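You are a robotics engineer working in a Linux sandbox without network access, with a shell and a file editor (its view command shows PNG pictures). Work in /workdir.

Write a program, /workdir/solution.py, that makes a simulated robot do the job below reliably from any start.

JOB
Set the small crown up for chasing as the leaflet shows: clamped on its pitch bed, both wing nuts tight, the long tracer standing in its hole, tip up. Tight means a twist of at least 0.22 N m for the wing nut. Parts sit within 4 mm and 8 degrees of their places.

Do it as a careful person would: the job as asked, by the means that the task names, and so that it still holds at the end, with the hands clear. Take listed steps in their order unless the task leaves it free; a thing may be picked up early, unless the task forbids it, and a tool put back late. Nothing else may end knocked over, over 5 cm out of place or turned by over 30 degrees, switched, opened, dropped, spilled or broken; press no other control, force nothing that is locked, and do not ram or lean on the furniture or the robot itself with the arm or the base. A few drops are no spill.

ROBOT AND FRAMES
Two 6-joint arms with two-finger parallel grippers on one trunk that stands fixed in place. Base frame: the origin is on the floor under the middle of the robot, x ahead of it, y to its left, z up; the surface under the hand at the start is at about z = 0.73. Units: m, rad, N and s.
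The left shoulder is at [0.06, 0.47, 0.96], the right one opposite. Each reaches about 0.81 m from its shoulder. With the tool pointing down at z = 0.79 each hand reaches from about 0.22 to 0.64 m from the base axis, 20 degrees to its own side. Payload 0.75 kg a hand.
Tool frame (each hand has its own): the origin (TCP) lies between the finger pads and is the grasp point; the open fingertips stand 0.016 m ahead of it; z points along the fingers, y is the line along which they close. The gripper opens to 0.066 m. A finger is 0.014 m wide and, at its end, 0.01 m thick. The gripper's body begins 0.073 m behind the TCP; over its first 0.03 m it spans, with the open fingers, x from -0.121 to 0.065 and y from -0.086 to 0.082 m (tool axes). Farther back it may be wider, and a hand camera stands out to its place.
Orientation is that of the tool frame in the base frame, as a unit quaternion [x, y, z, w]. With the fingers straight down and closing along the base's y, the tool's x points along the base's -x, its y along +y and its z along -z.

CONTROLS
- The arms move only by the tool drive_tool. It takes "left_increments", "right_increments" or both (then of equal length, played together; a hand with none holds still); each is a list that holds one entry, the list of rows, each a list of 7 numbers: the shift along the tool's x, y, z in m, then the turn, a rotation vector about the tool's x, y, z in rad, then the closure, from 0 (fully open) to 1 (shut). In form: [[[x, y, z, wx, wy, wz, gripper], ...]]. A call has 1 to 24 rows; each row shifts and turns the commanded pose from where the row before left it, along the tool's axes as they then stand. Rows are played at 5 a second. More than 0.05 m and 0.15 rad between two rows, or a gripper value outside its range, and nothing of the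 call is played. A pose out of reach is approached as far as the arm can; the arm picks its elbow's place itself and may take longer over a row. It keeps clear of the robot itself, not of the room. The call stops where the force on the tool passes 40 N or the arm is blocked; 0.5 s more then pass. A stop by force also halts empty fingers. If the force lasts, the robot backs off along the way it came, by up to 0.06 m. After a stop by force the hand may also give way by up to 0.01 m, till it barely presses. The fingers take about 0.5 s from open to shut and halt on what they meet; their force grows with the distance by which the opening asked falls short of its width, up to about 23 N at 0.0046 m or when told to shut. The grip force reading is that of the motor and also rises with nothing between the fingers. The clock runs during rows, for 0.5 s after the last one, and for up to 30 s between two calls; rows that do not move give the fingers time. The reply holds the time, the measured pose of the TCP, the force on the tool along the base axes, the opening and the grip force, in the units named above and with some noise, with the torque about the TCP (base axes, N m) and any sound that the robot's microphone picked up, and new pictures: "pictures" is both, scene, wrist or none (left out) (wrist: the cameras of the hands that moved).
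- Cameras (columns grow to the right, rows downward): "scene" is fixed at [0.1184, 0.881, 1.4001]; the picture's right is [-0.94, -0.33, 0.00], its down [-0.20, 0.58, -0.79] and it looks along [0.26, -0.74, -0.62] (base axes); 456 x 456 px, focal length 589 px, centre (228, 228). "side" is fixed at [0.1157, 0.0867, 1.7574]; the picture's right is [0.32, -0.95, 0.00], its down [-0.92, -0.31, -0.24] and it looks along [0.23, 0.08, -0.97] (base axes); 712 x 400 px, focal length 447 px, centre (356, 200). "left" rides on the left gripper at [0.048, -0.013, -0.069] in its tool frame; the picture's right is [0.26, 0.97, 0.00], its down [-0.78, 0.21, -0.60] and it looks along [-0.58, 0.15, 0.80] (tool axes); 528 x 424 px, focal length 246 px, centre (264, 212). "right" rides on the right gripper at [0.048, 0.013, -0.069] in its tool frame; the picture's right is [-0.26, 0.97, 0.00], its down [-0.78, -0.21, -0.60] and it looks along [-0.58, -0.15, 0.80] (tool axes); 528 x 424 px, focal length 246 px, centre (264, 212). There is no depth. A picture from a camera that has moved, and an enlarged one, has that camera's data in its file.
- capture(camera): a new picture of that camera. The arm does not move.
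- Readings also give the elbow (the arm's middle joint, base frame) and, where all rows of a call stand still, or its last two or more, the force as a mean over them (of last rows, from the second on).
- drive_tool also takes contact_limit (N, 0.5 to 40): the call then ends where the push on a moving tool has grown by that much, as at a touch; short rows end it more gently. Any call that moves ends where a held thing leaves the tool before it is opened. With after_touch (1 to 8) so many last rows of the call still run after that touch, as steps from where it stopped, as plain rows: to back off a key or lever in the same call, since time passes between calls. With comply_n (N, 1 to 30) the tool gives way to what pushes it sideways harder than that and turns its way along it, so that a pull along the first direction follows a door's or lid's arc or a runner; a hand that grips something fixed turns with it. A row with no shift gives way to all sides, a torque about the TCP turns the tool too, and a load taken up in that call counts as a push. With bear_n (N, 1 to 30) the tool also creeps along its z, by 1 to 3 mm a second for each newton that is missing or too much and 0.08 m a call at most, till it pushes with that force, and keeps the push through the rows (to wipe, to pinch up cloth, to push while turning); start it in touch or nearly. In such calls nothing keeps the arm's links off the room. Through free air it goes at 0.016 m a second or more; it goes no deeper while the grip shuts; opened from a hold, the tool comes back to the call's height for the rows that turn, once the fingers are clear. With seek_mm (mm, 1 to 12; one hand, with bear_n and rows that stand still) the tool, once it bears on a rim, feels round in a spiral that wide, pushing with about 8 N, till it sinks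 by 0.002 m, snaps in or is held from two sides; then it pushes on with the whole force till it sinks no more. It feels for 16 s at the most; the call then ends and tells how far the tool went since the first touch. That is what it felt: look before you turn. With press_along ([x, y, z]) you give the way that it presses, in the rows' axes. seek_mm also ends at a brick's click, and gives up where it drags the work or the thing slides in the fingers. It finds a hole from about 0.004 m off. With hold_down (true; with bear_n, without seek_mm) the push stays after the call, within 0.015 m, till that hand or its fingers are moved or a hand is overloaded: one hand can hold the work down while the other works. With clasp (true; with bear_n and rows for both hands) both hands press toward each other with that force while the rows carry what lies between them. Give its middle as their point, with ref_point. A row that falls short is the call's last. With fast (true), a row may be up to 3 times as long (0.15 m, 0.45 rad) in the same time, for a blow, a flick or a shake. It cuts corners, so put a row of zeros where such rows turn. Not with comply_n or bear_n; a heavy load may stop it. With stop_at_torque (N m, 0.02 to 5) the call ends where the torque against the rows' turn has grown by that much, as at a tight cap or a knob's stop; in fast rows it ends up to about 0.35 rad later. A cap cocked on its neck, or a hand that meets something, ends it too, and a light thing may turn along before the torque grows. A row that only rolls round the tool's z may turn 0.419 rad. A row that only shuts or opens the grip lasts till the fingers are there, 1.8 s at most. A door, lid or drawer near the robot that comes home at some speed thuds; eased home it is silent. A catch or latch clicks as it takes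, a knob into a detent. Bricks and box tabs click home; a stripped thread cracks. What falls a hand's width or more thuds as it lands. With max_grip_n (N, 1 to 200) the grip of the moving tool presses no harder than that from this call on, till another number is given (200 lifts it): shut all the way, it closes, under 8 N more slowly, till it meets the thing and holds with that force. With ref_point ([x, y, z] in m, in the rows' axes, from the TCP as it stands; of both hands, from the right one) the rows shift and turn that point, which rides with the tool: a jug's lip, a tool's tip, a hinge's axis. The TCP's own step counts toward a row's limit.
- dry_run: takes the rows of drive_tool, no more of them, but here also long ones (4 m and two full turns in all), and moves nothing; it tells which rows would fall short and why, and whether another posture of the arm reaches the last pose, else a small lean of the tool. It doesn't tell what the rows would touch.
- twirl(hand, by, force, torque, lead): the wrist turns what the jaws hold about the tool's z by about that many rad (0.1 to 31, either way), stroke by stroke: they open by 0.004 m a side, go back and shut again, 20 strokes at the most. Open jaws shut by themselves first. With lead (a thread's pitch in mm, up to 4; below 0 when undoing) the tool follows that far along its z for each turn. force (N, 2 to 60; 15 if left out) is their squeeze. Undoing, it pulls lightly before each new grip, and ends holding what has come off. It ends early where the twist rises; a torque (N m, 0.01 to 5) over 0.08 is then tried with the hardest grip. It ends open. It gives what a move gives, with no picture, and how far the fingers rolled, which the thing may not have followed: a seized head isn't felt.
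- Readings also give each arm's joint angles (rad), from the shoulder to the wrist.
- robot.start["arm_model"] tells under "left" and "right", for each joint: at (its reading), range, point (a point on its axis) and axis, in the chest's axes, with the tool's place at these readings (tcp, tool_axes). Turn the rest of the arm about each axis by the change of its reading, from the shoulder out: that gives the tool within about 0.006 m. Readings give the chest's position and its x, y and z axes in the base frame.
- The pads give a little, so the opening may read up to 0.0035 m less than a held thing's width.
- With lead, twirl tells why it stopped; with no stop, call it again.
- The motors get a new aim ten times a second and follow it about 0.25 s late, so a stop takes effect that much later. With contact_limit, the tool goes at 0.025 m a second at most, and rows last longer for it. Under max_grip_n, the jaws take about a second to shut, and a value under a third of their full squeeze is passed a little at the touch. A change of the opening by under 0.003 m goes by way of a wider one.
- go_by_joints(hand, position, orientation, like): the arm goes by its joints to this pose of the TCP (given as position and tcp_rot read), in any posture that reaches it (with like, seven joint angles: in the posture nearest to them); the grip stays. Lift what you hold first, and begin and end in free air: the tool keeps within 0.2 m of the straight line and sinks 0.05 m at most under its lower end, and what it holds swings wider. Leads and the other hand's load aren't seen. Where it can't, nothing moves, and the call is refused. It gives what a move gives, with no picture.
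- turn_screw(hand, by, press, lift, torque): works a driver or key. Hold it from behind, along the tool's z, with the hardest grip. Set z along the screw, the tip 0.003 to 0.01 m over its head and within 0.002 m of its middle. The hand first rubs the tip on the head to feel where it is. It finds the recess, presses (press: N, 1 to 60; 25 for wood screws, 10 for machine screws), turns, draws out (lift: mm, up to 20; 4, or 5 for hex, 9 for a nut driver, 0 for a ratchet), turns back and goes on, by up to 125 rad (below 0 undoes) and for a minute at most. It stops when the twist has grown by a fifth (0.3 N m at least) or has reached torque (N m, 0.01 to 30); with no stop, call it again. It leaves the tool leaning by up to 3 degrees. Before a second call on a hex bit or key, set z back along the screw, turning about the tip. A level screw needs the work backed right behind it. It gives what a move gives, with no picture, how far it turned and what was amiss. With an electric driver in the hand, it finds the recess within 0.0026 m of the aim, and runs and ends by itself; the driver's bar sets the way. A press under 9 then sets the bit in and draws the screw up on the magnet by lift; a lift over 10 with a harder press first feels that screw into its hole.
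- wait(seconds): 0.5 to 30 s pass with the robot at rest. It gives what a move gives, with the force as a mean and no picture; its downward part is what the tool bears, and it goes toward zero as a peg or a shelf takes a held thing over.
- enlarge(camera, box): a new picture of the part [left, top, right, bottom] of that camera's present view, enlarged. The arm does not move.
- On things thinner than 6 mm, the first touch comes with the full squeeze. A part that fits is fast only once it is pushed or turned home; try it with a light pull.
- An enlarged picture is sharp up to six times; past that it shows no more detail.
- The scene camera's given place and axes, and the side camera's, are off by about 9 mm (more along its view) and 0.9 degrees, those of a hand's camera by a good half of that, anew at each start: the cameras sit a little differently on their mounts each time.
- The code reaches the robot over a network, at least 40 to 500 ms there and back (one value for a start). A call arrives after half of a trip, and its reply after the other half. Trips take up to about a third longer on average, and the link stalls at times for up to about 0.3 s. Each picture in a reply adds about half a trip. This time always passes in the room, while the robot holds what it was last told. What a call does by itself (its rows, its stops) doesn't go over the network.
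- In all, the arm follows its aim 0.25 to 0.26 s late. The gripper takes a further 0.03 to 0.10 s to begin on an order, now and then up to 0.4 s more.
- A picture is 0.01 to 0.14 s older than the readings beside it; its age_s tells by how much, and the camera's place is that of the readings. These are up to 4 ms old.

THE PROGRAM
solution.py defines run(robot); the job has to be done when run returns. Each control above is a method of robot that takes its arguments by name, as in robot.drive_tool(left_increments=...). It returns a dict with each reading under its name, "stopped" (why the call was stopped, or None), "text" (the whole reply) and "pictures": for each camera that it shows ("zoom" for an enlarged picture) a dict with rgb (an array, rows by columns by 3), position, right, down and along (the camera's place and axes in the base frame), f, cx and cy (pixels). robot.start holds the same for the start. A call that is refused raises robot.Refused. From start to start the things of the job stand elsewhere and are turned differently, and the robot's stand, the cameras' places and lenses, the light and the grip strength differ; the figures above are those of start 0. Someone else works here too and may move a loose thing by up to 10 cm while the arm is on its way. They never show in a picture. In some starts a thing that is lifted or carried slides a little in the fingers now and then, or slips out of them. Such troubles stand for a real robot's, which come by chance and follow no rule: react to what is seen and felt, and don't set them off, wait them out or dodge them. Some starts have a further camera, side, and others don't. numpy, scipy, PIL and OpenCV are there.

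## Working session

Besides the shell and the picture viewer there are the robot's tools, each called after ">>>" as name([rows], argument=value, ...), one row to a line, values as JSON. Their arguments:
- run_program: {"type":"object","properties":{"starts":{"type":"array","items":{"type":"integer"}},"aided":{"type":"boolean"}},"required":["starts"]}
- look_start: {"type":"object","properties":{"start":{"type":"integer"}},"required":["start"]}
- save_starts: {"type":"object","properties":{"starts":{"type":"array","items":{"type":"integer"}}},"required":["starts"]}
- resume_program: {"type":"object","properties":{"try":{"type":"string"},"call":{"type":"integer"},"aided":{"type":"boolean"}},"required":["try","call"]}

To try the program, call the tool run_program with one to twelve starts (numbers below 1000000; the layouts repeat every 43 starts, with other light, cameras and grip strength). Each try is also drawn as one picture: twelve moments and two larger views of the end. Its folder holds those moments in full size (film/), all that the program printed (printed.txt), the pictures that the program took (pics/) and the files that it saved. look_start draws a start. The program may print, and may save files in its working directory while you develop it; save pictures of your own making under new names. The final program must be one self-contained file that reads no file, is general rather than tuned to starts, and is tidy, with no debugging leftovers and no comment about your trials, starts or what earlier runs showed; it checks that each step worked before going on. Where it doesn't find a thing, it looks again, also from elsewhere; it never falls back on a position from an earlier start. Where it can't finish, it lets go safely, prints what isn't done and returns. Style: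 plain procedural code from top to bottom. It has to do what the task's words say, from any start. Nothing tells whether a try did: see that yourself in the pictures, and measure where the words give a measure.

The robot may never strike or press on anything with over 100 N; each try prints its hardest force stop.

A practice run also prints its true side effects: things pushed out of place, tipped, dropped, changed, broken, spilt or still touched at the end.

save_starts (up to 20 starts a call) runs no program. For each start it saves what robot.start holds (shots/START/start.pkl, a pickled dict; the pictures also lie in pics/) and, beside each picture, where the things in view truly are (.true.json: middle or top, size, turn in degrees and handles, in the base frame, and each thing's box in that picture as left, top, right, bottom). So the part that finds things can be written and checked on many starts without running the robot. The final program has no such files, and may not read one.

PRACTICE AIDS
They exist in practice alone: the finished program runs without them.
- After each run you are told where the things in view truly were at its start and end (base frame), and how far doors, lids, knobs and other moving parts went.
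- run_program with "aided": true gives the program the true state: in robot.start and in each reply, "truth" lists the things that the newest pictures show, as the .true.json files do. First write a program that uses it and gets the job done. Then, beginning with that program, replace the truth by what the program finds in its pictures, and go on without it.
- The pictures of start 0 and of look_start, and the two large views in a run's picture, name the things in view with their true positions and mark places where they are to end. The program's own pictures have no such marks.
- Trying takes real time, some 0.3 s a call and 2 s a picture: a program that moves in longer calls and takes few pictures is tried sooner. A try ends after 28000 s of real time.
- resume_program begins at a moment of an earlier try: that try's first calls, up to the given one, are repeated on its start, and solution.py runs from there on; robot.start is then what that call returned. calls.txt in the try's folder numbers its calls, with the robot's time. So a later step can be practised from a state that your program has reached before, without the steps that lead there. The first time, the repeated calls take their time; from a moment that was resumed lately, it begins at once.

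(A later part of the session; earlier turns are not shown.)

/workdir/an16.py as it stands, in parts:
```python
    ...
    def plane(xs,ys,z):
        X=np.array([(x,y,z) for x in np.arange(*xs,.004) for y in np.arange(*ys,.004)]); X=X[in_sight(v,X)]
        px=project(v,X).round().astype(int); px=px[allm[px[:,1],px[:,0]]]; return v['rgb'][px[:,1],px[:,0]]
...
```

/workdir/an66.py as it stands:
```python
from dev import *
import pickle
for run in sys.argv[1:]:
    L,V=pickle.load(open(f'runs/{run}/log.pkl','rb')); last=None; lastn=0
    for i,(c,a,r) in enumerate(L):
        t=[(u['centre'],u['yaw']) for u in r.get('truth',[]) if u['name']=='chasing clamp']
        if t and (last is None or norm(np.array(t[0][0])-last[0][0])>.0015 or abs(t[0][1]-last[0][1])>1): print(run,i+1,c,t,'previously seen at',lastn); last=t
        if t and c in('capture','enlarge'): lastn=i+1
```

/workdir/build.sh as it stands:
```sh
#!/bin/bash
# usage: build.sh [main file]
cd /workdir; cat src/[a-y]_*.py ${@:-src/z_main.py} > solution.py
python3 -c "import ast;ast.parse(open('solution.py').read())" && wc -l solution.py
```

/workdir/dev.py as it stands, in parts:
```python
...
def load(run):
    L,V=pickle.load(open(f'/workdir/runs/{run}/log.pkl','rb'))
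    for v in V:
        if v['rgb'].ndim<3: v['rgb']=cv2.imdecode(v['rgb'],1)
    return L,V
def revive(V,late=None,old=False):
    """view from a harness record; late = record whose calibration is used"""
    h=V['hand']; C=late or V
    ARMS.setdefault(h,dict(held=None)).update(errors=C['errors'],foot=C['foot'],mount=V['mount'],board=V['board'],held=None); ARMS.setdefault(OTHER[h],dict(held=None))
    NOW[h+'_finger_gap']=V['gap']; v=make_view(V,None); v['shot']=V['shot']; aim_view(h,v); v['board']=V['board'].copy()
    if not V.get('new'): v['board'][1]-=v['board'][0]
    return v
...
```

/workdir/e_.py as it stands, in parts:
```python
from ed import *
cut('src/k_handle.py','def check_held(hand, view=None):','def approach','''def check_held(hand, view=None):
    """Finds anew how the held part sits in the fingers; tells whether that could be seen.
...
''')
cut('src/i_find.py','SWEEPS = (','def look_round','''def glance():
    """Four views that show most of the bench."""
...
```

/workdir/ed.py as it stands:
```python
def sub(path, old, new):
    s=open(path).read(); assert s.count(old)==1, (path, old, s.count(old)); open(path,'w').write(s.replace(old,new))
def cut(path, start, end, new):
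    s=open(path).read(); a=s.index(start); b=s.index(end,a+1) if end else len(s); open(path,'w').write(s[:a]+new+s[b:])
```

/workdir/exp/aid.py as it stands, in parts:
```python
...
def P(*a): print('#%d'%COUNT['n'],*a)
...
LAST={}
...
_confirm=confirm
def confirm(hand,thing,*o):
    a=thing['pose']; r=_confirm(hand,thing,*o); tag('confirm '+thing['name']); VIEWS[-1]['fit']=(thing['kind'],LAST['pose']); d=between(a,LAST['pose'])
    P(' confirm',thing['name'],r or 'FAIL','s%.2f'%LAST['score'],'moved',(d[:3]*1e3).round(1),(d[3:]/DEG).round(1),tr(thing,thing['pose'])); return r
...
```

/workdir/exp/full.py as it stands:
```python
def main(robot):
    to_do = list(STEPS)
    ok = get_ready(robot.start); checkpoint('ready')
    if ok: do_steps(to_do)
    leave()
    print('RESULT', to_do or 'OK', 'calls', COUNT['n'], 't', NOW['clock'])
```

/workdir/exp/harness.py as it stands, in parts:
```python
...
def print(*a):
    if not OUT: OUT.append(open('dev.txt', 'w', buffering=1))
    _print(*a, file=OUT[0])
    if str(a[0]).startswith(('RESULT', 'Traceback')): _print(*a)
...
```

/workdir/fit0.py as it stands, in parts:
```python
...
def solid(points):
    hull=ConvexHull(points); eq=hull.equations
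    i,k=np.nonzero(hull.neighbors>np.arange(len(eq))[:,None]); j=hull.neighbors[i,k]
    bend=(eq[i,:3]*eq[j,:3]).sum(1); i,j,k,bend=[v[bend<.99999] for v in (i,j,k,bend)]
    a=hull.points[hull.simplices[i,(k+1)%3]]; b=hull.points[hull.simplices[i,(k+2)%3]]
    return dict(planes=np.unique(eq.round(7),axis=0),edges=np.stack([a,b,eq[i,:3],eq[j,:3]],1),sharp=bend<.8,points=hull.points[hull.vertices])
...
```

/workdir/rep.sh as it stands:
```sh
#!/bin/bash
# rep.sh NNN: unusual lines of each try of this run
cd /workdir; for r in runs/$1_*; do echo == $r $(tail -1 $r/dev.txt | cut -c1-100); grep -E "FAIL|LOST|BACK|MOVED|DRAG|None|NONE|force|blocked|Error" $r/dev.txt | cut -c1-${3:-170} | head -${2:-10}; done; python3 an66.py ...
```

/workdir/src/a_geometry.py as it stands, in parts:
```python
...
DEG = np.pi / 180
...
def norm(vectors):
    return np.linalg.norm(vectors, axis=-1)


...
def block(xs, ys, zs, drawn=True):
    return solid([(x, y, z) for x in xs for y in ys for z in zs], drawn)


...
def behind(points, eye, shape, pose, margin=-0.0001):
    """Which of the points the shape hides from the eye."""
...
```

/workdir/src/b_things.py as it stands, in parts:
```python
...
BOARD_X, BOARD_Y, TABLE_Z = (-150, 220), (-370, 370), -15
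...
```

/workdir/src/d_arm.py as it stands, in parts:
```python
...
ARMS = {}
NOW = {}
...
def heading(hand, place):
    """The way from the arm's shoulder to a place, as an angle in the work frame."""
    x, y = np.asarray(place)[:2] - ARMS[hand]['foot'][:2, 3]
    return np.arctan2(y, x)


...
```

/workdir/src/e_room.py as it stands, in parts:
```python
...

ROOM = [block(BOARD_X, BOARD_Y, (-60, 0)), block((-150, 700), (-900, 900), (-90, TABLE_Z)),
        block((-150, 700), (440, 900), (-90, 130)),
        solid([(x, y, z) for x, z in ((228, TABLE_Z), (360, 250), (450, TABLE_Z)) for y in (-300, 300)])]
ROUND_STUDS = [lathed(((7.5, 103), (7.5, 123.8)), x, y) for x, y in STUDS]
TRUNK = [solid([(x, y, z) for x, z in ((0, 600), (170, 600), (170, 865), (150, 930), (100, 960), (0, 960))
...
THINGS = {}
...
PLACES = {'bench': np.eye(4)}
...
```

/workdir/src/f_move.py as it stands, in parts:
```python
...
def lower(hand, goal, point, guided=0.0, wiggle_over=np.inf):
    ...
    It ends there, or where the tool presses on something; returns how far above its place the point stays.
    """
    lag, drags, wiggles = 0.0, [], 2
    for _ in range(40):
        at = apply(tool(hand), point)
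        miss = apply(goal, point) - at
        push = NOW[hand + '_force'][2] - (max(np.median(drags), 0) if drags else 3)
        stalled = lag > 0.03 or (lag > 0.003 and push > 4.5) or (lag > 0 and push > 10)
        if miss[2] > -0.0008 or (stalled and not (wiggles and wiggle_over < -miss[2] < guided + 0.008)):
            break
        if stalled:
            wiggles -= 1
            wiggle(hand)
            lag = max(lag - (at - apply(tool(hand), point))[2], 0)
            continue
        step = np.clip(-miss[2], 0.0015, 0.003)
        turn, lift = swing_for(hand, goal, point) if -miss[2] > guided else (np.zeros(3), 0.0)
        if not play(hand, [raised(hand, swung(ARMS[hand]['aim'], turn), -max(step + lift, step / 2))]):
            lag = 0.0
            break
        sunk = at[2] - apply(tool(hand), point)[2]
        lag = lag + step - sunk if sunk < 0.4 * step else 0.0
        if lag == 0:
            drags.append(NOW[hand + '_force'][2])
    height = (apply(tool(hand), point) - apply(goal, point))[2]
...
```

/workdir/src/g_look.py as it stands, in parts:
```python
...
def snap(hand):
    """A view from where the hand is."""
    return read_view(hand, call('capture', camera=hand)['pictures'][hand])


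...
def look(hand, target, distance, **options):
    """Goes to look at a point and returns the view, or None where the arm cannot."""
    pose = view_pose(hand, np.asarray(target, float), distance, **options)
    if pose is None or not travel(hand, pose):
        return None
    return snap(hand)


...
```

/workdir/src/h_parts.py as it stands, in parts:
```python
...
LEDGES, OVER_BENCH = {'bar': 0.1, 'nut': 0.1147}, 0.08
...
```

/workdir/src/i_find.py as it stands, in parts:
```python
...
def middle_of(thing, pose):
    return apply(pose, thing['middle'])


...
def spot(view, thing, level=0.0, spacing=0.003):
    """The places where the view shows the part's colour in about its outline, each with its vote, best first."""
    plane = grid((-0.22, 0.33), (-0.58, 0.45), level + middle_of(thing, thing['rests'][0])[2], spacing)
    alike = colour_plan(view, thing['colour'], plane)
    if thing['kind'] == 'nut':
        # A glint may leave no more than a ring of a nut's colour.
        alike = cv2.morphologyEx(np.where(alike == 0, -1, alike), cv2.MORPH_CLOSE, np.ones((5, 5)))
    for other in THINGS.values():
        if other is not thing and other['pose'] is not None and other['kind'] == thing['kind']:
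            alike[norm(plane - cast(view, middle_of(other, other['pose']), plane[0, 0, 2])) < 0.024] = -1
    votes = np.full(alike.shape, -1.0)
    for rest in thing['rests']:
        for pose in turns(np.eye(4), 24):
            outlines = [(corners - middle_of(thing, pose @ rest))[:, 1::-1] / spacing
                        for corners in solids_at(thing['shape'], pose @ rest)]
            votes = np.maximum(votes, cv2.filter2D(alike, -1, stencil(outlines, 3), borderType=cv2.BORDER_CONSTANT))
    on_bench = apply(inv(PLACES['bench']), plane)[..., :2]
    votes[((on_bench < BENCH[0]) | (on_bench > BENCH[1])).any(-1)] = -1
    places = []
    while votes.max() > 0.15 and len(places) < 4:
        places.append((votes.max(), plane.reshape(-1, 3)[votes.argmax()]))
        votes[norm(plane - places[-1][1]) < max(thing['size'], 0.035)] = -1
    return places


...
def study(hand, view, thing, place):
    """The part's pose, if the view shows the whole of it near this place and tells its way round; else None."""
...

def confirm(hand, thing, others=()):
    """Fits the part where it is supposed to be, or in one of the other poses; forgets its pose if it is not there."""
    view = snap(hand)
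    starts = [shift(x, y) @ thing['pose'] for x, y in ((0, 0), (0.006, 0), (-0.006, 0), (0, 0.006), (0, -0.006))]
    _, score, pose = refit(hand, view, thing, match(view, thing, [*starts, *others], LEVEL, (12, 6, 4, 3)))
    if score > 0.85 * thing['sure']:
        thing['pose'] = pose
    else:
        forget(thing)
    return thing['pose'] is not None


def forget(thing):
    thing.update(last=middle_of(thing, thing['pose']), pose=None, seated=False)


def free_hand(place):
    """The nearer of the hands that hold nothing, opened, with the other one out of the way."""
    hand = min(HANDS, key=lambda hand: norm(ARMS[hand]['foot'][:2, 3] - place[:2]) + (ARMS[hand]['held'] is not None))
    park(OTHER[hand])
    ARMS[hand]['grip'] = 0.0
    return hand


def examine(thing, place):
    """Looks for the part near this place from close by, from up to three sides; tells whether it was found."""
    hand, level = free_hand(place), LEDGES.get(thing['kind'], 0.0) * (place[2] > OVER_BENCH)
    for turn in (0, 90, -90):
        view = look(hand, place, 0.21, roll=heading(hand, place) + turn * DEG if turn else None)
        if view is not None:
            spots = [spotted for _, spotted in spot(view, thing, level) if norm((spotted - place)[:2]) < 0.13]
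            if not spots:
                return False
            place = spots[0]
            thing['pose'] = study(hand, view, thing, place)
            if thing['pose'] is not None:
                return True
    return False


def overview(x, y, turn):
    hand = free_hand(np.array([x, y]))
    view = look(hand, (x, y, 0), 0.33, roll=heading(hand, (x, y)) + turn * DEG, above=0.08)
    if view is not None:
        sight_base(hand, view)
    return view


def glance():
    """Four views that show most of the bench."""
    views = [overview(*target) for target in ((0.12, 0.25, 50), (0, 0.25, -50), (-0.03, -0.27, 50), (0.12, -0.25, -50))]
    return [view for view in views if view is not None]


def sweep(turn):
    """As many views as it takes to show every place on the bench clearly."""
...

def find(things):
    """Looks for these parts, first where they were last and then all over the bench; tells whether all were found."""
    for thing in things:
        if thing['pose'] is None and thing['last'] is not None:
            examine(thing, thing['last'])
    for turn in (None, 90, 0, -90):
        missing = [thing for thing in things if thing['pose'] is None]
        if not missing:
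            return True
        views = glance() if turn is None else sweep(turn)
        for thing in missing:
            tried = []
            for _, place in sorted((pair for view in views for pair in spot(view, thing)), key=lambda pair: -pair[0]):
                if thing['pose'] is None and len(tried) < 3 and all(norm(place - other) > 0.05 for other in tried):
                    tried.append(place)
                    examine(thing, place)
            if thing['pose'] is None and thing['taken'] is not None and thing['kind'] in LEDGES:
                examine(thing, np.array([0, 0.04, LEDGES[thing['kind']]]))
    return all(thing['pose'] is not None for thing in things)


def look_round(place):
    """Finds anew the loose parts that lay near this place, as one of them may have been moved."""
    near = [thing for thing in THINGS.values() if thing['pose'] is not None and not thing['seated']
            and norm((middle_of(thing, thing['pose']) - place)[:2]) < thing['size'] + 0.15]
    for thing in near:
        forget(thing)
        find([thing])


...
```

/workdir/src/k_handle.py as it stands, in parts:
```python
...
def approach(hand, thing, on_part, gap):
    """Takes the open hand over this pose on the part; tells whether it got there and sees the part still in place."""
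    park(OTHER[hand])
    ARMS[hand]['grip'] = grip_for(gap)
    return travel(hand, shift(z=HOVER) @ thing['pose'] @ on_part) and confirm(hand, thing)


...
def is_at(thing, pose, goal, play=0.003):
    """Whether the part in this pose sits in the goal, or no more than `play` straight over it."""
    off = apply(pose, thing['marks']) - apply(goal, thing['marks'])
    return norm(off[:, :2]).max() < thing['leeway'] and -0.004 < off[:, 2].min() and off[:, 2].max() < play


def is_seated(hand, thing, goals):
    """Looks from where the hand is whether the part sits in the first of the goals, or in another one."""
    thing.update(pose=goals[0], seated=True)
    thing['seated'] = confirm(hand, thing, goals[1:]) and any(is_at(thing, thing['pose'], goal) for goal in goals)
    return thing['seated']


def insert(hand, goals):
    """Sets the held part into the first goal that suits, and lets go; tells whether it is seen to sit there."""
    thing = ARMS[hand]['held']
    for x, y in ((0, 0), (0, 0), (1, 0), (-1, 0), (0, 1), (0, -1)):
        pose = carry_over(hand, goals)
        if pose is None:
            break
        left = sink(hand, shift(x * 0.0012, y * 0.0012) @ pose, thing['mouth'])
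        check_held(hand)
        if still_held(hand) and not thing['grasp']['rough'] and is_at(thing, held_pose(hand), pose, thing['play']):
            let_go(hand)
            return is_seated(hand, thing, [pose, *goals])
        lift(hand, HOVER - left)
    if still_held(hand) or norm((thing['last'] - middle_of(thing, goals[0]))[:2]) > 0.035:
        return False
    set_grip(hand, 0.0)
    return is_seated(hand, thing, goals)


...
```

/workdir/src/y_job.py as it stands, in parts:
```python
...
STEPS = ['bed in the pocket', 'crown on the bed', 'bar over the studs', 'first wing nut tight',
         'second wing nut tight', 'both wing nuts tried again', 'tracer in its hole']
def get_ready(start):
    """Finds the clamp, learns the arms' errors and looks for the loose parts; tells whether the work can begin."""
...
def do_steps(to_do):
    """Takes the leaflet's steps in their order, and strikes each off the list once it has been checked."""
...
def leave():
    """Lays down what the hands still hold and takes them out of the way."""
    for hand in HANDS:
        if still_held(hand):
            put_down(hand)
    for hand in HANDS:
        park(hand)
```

```bash
cd /workdir; python3 - <<'E'
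from ed import *
f='src/f_move.py'
sub(f,"        if miss[2] > -0.0008 or (stalled and not (wiggles and wiggle_over < -miss[2] < guided + 0.008)):",
"        if miss[2] > -0.0008 - lag / 10 or (stalled and not (wiggles and wiggle_over < -miss[2] < guided + 0.008)):")
sub(f,"if -miss[2] > guided else (np.zeros(3), 0.0)","if -miss[2] > guided and lag < 0.006 else (np.zeros(3), 0.0)")
i='src/i_find.py'
sub(i,'''def confirm(hand, thing, others=()):
    """Fits the part where it is supposed to be, or in one of the other poses; forgets its pose if it is not there."""
    view = snap(hand)
''','''def confirm(hand, view, thing, others=()):
    """Fits the part where it is supposed to be, or in one of the other poses; forgets its pose if it is not there."""
''')
k='src/k_handle.py'
sub(k,"and confirm(hand, thing)\n","and confirm(hand, snap(hand), thing)\n")
cut(k,"def is_seated(","def insert(",'''def is_seated(hand, thing, goals):
    """Looks whether the part sits in one of the goals: from where the hand is, and from elsewhere if it is not seen."""
    place = middle_of(thing, goals[0])
    for turn in (None, 0, 80, -80):
        thing.update(pose=goals[0], seated=True)
        view = snap(hand) if turn is None else look(hand, place, 0.18, roll=heading(hand, place) + turn * DEG, lean=0.3)
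        if view is not None and confirm(hand, view, thing, goals[1:]):
            thing['seated'] = any(is_at(thing, thing['pose'], goal) for goal in goals)
            return thing['seated']
        ARMS[hand]['grip'] = 0.0
    thing.update(pose=None, last=place, seated=False)
    return False


''')
sub('exp/aid.py',"def confirm(hand,thing,*o):\n    a=thing['pose']; r=_confirm(hand,thing,*o)","def confirm(hand,view,thing,*o):\n    a=thing['pose']; r=_confirm(hand,view,thing,*o)")
E
grep -n "confirm(" src/*.py; awk 'length>120{print FILENAME": "FNR}' src/*.py
cat > exp/second.py <<'E'
_c2=confirm
def confirm(hand,view,thing,*o):
    r=_c2(hand,view,thing,*o)
    if o:
        LAST['k']=LAST.get('k',0)+1
        if LAST['k']%4 and r: P('   at',[is_at(thing,thing['pose'],g) for g in o[0]].count(True)); forget(thing); return False
        LAST['k']=0 if r else LAST['k']
    return r
def main(robot):
    to_do = list(STEPS)
    ok = get_ready(robot.start)
    if ok: do_steps(to_do)
    leave()
    print('RESULT', to_do or 'OK', 'calls', COUNT['n'], 't', NOW['clock'])
E
./build.sh exp/harness.py exp/aid.py exp/second.py
```

```text
src/i_find.py:234:def confirm(hand, view, thing, others=()):
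src/k_handle.py:70:    return travel(hand, shift(z=HOVER) @ thing['pose'] @ on_part) and confirm(hand, snap(hand), thing)
src/k_handle.py:221:        if view is not None and confirm(hand, view, thing, goals[1:]):
2150 solution.py
```

>>> run_program(starts=[150,146], aided=true)

```text
start 150: the program ran to its end; ended at 1284 s after 900 calls; force stops 0; side effects: none; picture: runs/056_start150/film.png
truly, at the start (base frame, m): pitch bed middle [0.427, 0.264, 0.76], turned 111.0 degrees; small pitch-filled crown middle [0.327, 0.247, 0.78], turned 0.0 degrees; clamp bar middle [0.407, -0.232, 0.752], turned -87.0 degrees; long tracer middle [0.5, -0.283, 0.764], turned -90.0 degrees; wing nut middle [0.529, -0.117, 0.756], turned -113.0 degrees; wing nut middle [0.491, -0.064, 0.756], turned 172.0 degrees; chasing clamp middle [0.367, 0.002, 0.807], turned -90.0 degrees; grey work board middle [0.402, 0.002, 0.747], turned -90.0 degrees; blue name plate middle [0.367, 0.505, 0.766], turned -90.0 degrees; red name plate middle [0.415, 0.505, 0.766], turned -90.0 degrees
truly, at the end (base frame, m): pitch bed middle [0.367, 0.027, 0.784], turned -90.0 degrees; small pitch-filled crown middle [0.367, 0.022, 0.815], turned 180.0 degrees; clamp bar middle [0.368, 0.049, 0.852], turned 90.0 degrees; long tracer middle [0.367, -0.083, 0.803], turned -90.0 degrees; wing nut middle [0.299, 0.048, 0.871], turned -24.0 degrees; wing nut middle [0.435, 0.048, 0.871], turned -146.0 degrees; divider middle [0.615, 0.478, 0.768], turned -90.0 degrees; blue checked cloth middle [0.454, 0.681, 0.747]; divider middle [0.615, 0.522, 0.768], turned -90.0 degrees
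RESULT OK calls 900 t 1283.9

start 146: the program ran to its end; ended at 1187 s after 764 calls; force stops 0; side effects: none; picture: runs/056_start146/film.png
truly, at the start (base frame, m): pitch bed middle [0.536, 0.261, 0.76], turned 130.0 degrees; small pitch-filled crown middle [0.327, 0.247, 0.78], turned 0.0 degrees; clamp bar middle [0.477, -0.355, 0.752], turned -89.0 degrees; long tracer middle [0.5, -0.283, 0.764], turned -90.0 degrees; wing nut middle [0.552, -0.107, 0.756], turned 130.0 degrees; wing nut middle [0.312, -0.223, 0.756], turned -131.0 degrees; chasing clamp middle [0.367, 0.002, 0.807], turned -90.0 degrees; grey work board middle [0.402, 0.002, 0.747], turned -90.0 degrees
truly, at the end (base frame, m): pitch bed middle [0.367, 0.028, 0.784], turned -90.0 degrees; small pitch-filled crown middle [0.366, 0.022, 0.815], turned 0.0 degrees; clamp bar middle [0.367, 0.048, 0.852], turned -90.0 degrees; long tracer middle [0.367, -0.082, 0.803], turned -90.0 degrees; wing nut middle [0.435, 0.048, 0.871], turned 126.0 degrees; wing nut middle [0.299, 0.048, 0.871], turned 10.0 degrees; blue name plate middle [0.367, 0.505, 0.766], turned -90.0 degrees; red name plate middle [0.415, 0.505, 0.766], turned -90.0 degrees; yellow name plate middle [0.463, 0.505, 0.766], turned -90.0 degrees; plate block middle [0.415, 0.505, 0.74], turned -90.0 degrees; divider middle [0.615, 0.478, 0.768], turned -90.0 degrees; blue checked cloth middle [0.453, 0.681, 0.747]; divider middle [0.615, 0.522, 0.768], turned -90.0 degrees; slotted block middle [0.615, 0.5, 0.74], turned -90.0 degrees
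RESULT OK calls 764 t 1186.5
```

```bash
cd /workdir; for s in 150 146; do grep -hE -A1 "confirm .* T\[" runs/056_start$s/dev.txt | grep -B1 -E "   at|SEAT" | grep -v "^--" | sed -E 's/moved.*\] T/T/' | cut -c1-70 | paste - - ; done; ./rep.sh 056
```

```text
#95  confirm bed True s0.81 T[-0.2 -1.3 -1.3] y-90.0 t0	#95    at 1
#98  confirm bed True s0.78 T[ 0.6  0.5 -1.2] y-90.0 t0	#98    at 1
#101  confirm bed True s0.78 T[0.9 0.5 0.6] y-90.0 t0	#101    at 1
#105  confirm bed True s0.73 T[ 0.5  0.2 -0.2] y-90.0 t0	#105 SEAT bed left t 202.4
#224  confirm crown True s0.65 T[-0.4  0.7  0.4] y180.0 t90	#224    at 1
#226  confirm crown True s0.71 T[-0.1  1.2  0.1] y180.0 t90	#226    at 1
#228  confirm crown True s0.67 T[ 0.2  1.5 -0.4] y180.0 t90	#228    at 1
#230  confirm crown True s0.73 T[-0.1  1.4 -0. ] y180.0 t90	#230 SEAT crown left t 444.2
#294  confirm bar True s0.77 T[ 0.4 -0.4 -0.6] y90.0 t0	#294    at 1
#297  confirm bar True s0.77 T[-0.6  1.2 -1. ] y90.0 t0	#297    at 1
#300  confirm bar True s0.70 T[ 0.2 -0.1 -0.4] y90.0 t0	#300    at 1
#303  confirm bar True s0.78 T[ 1.   0.2 -1.6] y90.0 t0	#303 SEAT bar right t 547.8
#345  confirm other nut True s0.60 T[-0.9 -0.3  1.7] y-120.0 t0	#345    at 24
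#348  confirm other nut True s0.65 T[-1.   0.1  1.2] y-120.0 t0	#348    at 24
#351  confirm other nut True s0.66 T[-0.9 -0.5  1. ] y-120.0 t0	#351    at 24
#354  confirm other nut True s0.69 T[-0.2  0.2  1.3] y-120.0 t0	#354 SEAT other nut right t 598.9
#562  confirm nut True s0.60 T[-0.8  0.6 -0.1] y0.0 t0	#562    at 24
#565  confirm nut True s0.61 T[-0.7  0.3  0.5] y0.0 t0	#565    at 24
#568  confirm nut True s0.65 T[-0.4  0.3 -0.6] y0.0 t0	#568    at 24
#571  confirm nut True s0.70 T[-0.5  0.   0.7] y0.0 t0	#571 SEAT nut right t 880.2
#889  confirm tracer True s0.58 T[-0.4 -0.1  0.8] y-90.0 t0	#889    at 2
#893  confirm tracer True s0.67 T[0.8 0.1 0.1] y-90.0 t0	#893    at 2
#896  confirm tracer True s0.65 T[ 0.3 -1.3  1.9] y-90.0 t0	#896    at 2
#899  confirm tracer True s0.49 T[0.8 0.6 0.2] y-90.0 t0	#899 SEAT tracer right t 1280.2
#105  confirm bed True s0.76 T[-0.6 -0.3 -0.7] y-90.0 t0	#105    at 1
#108  confirm bed True s0.77 T[-0.8  0.4  0.5] y-90.0 t0	#108    at 1
#111  confirm bed True s0.76 T[-0.6  0.   0.6] y-90.0 t0	#111    at 1
#115  confirm bed True s0.76 T[-1.3 -1.2 -1.3] y-90.0 t0	#115 SEAT bed left t 245.0
#146  confirm crown True s0.56 T[ 0.3  2.1 -1.5] y0.0 t90	#146    at 1
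#148  confirm crown True s0.63 T[-0.1  0.5  0.3] y0.0 t90	#148    at 1
#150  confirm crown True s0.61 T[-0.1  0.6 -0. ] y0.0 t90	#150    at 1
#152  confirm crown True s0.66 T[0.1 0.2 0. ] y0.0 t90	#152 SEAT crown left t 303.9
#254  confirm bar True s0.79 T[ 0.2  0.5 -0.5] y-90.0 t0	#254    at 1
#257  confirm bar True s0.78 T[ 1.  -0.6 -1.2] y-90.0 t0	#257    at 1
#260  confirm bar True s0.82 T[-0.1  0.8 -0.7] y-90.0 t0	#260    at 1
#263  confirm bar True s0.82 T[ 2.  -1.3 -2.4] y-90.0 t0	#263 SEAT bar left t 454.5
#301  confirm nut True s0.63 T[-0.2  0.7  1. ] y149.0 t0	#301    at 24
#304  confirm nut True s0.69 T[-0.8  0.7  0.3] y149.0 t0	#304    at 24
#307  confirm nut True s0.70 T[-1.   0.4  0.8] y149.0 t0	#307    at 24
#310  confirm nut True s0.71 T[-0.9  0.4  1.1] y149.0 t0	#310 SEAT nut right t 513.8
#495  confirm other nut True s0.72 T[-0.8  0.4  0.5] y30.0 t0	#495    at 24
#498  confirm other nut True s0.65 T[-0.9  0.   0.2] y30.0 t0	#498    at 24
#501  confirm other nut True s0.69 T[-0.7  0.2 -0.6] y30.0 t0	#501    at 24
#504  confirm other nut True s0.74 T[-1.  -0.2  0.4] y30.0 t0	#504 SEAT other nut right t 802.1
#754  confirm tracer True s0.70 T[-1.1 -0.4  0.7] y-90.0 t0	#754    at 2
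#757  confirm tracer True s0.75 T[-0.3 -0.7  0.3] y-90.0 t0	#757    at 2
#760  confirm tracer True s0.69 T[-0.6 -1.6  1.9] y-90.0 t0	#760    at 2
#763  confirm tracer True s0.69 T[-0.4 -0.8  0.5] y-90.0 t0	#763 SEAT tracer right t 1182.0
== runs/056_start146 RESULT OK calls 764 t 1186.5
#49  study crown s0.38 NONE [ 251. -100.   26.] T[-40 245  35] y0.0 t90
#51  study crown s0.42 NONE [ 251. -106.   26.] T[-40 245  35] y0.0 t90
#53  study crown s0.37 NONE [257. -91.  26.] T[-40 245  35] y0.0 t90
#170  put_down BACK
== runs/056_start150 RESULT OK calls 900 t 1283.9
#121  TRAVEL FAILED left [  0.3  31.5 123.1] [  0.1 -10.1  90.1] [ 1.    0.83  0.92 -0.08  1.49  2.6 ] 
#121   LOST crown [  6. 136.  15.]
#137  study crown s0.29 NONE [260.  -7.  26.] T[-85 153  29] y-116.0 t90
#139  study crown s0.25 NONE [263. -10.  26.] T[-85 153  29] y-116.0 t90
#141  study crown s0.26 NONE [263.  -4.  26.] T[-85 153  29] y-116.0 t90
#144  study crown s0.27 NONE [257. -16.  26.] T[-85 153  29] y-116.0 t90
#146  study crown s0.37 NONE [263.  -7.  26.] T[-85 153  29] y-116.0 t90
#148  study crown s0.32 NONE [266.  -1.  26.] T[-85 153  29] y-116.0 t90
#150  study crown s0.41 NONE [269. 212.  26.] T[-85 153  29] y-116.0 t90
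#153  study crown s0.43 NONE [269. 194.  26.] T[-85 153  29] y-116.0 t90
```

```bash
cd /workdir; sed -n '/def revive/,/^def /p' dev.py | head -20; cat > an78.py <<'E'
from dev import *
for run,a,b,name in (('056_start150',121,136,'crown'),('056_start146',20,48,'crown'),('055_start149',20,47,'crown'),('055_start144',20,48,'crown')):
    L,V=load(run); out=[]
    for v in V:
        if a<v['n']<=b and v['f']<300 and not v.get('tags'):
            w=revive(v); out+=[(round(float(s),2),v['n'],*(p[:2]*1e3).round().astype(int).tolist()) for s,p in spot(w,THINGS[name])]
    print(run,sorted(out)[::-1][:9])
E
python3 an78.py; python3 - <<'E'
from ed import *
sub('src/e_room.py','''ROOM = [block(BOARD_X, BOARD_Y, (-60, 0)), block((-150, 700), (-900, 900), (-90, TABLE_Z)),
        block((-150, 700), (440, 900), (-90, 130)),
        solid([(x, y, z) for x, z in ((228, TABLE_Z), (360, 250), (450, TABLE_Z)) for y in (-300, 300)])]
''','''LEAFLET = [solid([(x, y, z) for x, z in ((228, TABLE_Z), (360, 250), (450, TABLE_Z)) for y in (-300, 300)])]
ROOM = [block(BOARD_X, BOARD_Y, (-60, 0)), block((-150, 700), (-900, 900), (-90, TABLE_Z)),
        block((-150, 700), (440, 900), (-90, 130)), *LEAFLET]
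''')
sub('src/i_find.py','''    if thing['kind'] == 'nut':
        # A glint''','''    alike[behind(plane.reshape(-1, 3), view['camera'][:3, 3], LEAFLET, PLACES['bench']).reshape(alike.shape)] = -1
    if thing['kind'] == 'nut':
        # A glint''')
E
python3 an78.py
```

```text
def revive(V,late=None,old=False):
    """view from a harness record; late = record whose calibration is used"""
    h=V['hand']; C=late or V
    ARMS.setdefault(h,dict(held=None)).update(errors=C['errors'],foot=C['foot'],mount=V['mount'],board=V['board'],held=None); ARMS.setdefault(OTHER[h],dict(held=None))
    NOW[h+'_finger_gap']=V['gap']; v=make_view(V,None); v['shot']=V['shot']; aim_view(h,v); v['board']=V['board'].copy()
    if not V.get('new'): v['board'][1]-=v['board'][0]
    return v
def rect(v,frame,xs,ys,res=.00025,gam=.6,grid_=.01):Traceback (most recent call last):
  File "/workdir/an78.py", line 6, in <module>
    w=revive(v); out+=[(round(float(s),2),v['n'],*(p[:2]*1e3).round().astype(int).tolist()) for s,p in spot(w,THINGS[name])]
                                                                                                              ~~~~~~^^^^^^
KeyError: 'crown'
Traceback (most recent call last):
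  File "/workdir/an78.py", line 6, in <module>
    w=revive(v); out+=[(round(float(s),2),v['n'],*(p[:2]*1e3).round().astype(int).tolist()) for s,p in spot(w,THINGS[name])]
                                                                                                              ~~~~~~^^^^^^
KeyError: 'crown'
```

```bash
cd /workdir; sed -i 's/^for run,a,b/new_thing("crown","crown")\nfor run,a,b/' an78.py; python3 an78.py; echo; sed -i 's/^from dev import \*/from dev import *\nif len(sys.argv)>1: LEAFLET[:]=[]/' an78.py; python3 an78.py old
```

```text
056_start150 [(0.55, 126, -1, 380), (0.47, 126, -142, 110), (0.46, 126, -64, 380), (0.45, 126, -148, 251), (0.28, 130, 227, 203), (0.26, 130, -76, 155), (0.25, 130, 239, 20), (0.2, 130, 239, -43), (0.18, 128, 227, 191)]
056_start146 [(0.6, 37, -40, 236), (0.56, 24, -145, 38), (0.55, 30, 224, -214), (0.55, 28, 212, 86), (0.54, 30, 227, -94), (0.54, 30, 221, 2), (0.48, 22, -46, 257), (0.47, 37, 230, 32), (0.46, 28, 224, 8)]
055_start149 [(0.59, 37, -37, 236), (0.48, 24, -139, -43), (0.4, 24, -142, 74), (0.39, 37, 233, -37), (0.36, 22, -43, 248), (0.34, 35, -43, 245), (0.32, 37, 233, 65), (0.3, 22, -148, -100), (0.29, 42, 239, -118)]
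055_start144 [(0.51, 37, -40, 236), (0.49, 24, -148, 62), (0.47, 32, -34, 257), (0.46, 22, 38, 383), (0.44, 22, -52, 263), (0.43, 32, 227, -130), (0.41, 28, 227, -190), (0.39, 32, -22, 320), (0.39, 22, -25, 383)]

056_start150 [(0.58, 130, 251, -28), (0.55, 126, -1, 380), (0.49, 128, 257, 26), (0.47, 126, -142, 110), (0.46, 126, -64, 380), (0.45, 126, -148, 251), (0.43, 130, 248, 35), (0.41, 130, 269, 224), (0.31, 128, 254, 92)]
056_start146 [(0.65, 42, 245, -103), (0.6, 37, -40, 236), (0.56, 40, 239, -241), (0.56, 24, -145, 38), (0.54, 37, 230, 35), (0.54, 30, 221, -1), (0.51, 30, 236, -76), (0.5, 30, 224, -214), (0.5, 28, 215, 89)]
055_start149 [(0.63, 42, 245, -70), (0.59, 37, -37, 236), (0.52, 45, 269, 170), (0.51, 37, 239, 71), (0.49, 37, 236, -22), (0.48, 24, -139, -43), (0.4, 24, -142, 74), (0.37, 42, 242, -133), (0.36, 22, -43, 248)]
055_start144 [(0.6, 42, 263, -85), (0.51, 37, -40, 236), (0.49, 24, -148, 62), (0.47, 32, -34, 257), (0.46, 28, 254, -52), (0.46, 22, 38, 383), (0.44, 22, -52, 263), (0.42, 28, 233, -196), (0.4, 28, 239, -121)]
```

```bash
cd /workdir; python3 - <<'E'
from ed import *
i='src/i_find.py'
cut(i,"def examine(","def overview(",'''def examine(thing, place):
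    """Looks for the part near this place from close by, from up to three sides; tells whether it was found."""
    hand, level = free_hand(place), LEDGES.get(thing['kind'], 0.0) * (place[2] > OVER_BENCH)
    for turn in (0, 90, -90):
        view = look(hand, place, 0.21, roll=heading(hand, place) + turn * DEG if turn else None)
        if view is not None:
            spots = [spotted for _, spotted in spot(view, thing, level) if norm((spotted - place)[:2]) < 0.13]
            if not spots:
                return False
            for spotted in spots[:2 if turn else 1]:
                thing['pose'] = study(hand, view, thing, spotted)
                if thing['pose'] is not None:
                    return True
            place = spots[0]
    return False


''')
cut(i,"def find(","def look_round(",'''def follow_up(thing, views, tried):
    """Examines the places where the views seem to show the part, with less faith in those tried before."""
    spots = [pair for view in views for pair in spot(view, thing)]
    for _ in range(4):
        votes = [vote - 0.35 * sum(norm(place - other) < 0.05 for other in tried) for vote, place in spots]
        if max(votes, default=0) > 0.15:
            tried.append(spots[np.argmax(votes)][1])
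            if examine(thing, tried[-1]):
                return
    if thing['taken'] is not None and thing['kind'] in LEDGES:
        examine(thing, np.array([0, 0.04, LEDGES[thing['kind']]]))


def find(things):
    """Looks for these parts, first where they were last and then all over the bench; tells whether all were found."""
    for thing in things:
        if thing['pose'] is None and thing['last'] is not None:
            examine(thing, thing['last'])
    tried = {thing['name']: [] for thing in things}
    for turn in (None, 90, 0, -90):
        missing = [thing for thing in things if thing['pose'] is None]
        if not missing:
            return True
        views = glance() if turn is None else sweep(turn)
        for thing in missing:
            follow_up(thing, views, tried[thing['name']])
    return all(thing['pose'] is not None for thing in things)


''')
E
awk -F'[# ]' '$2>=121 && $2<=200' runs/056_start150/dev.txt | grep study | cut -c1-110 | tail -7; ./build.sh exp/harness.py exp/aid.py exp/full.py
```

```text
#144  study crown s0.27 NONE [257. -16.  26.] T[-85 153  29] y-116.0 t90
#146  study crown s0.37 NONE [263.  -7.  26.] T[-85 153  29] y-116.0 t90
#148  study crown s0.32 NONE [266.  -1.  26.] T[-85 153  29] y-116.0 t90
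#150  study crown s0.41 NONE [269. 212.  26.] T[-85 153  29] y-116.0 t90
#153  study crown s0.43 NONE [269. 194.  26.] T[-85 153  29] y-116.0 t90
#156  study crown s0.37 NONE [269. 191.  26.] T[-85 153  29] y-116.0 t90
#192  study crown s0.62 [-84.3 154.5  28.4] [  30.1   89.7 -176.2] T[ 0.7  1.5 -0.6] y-116.0 t90
2152 solution.py
```

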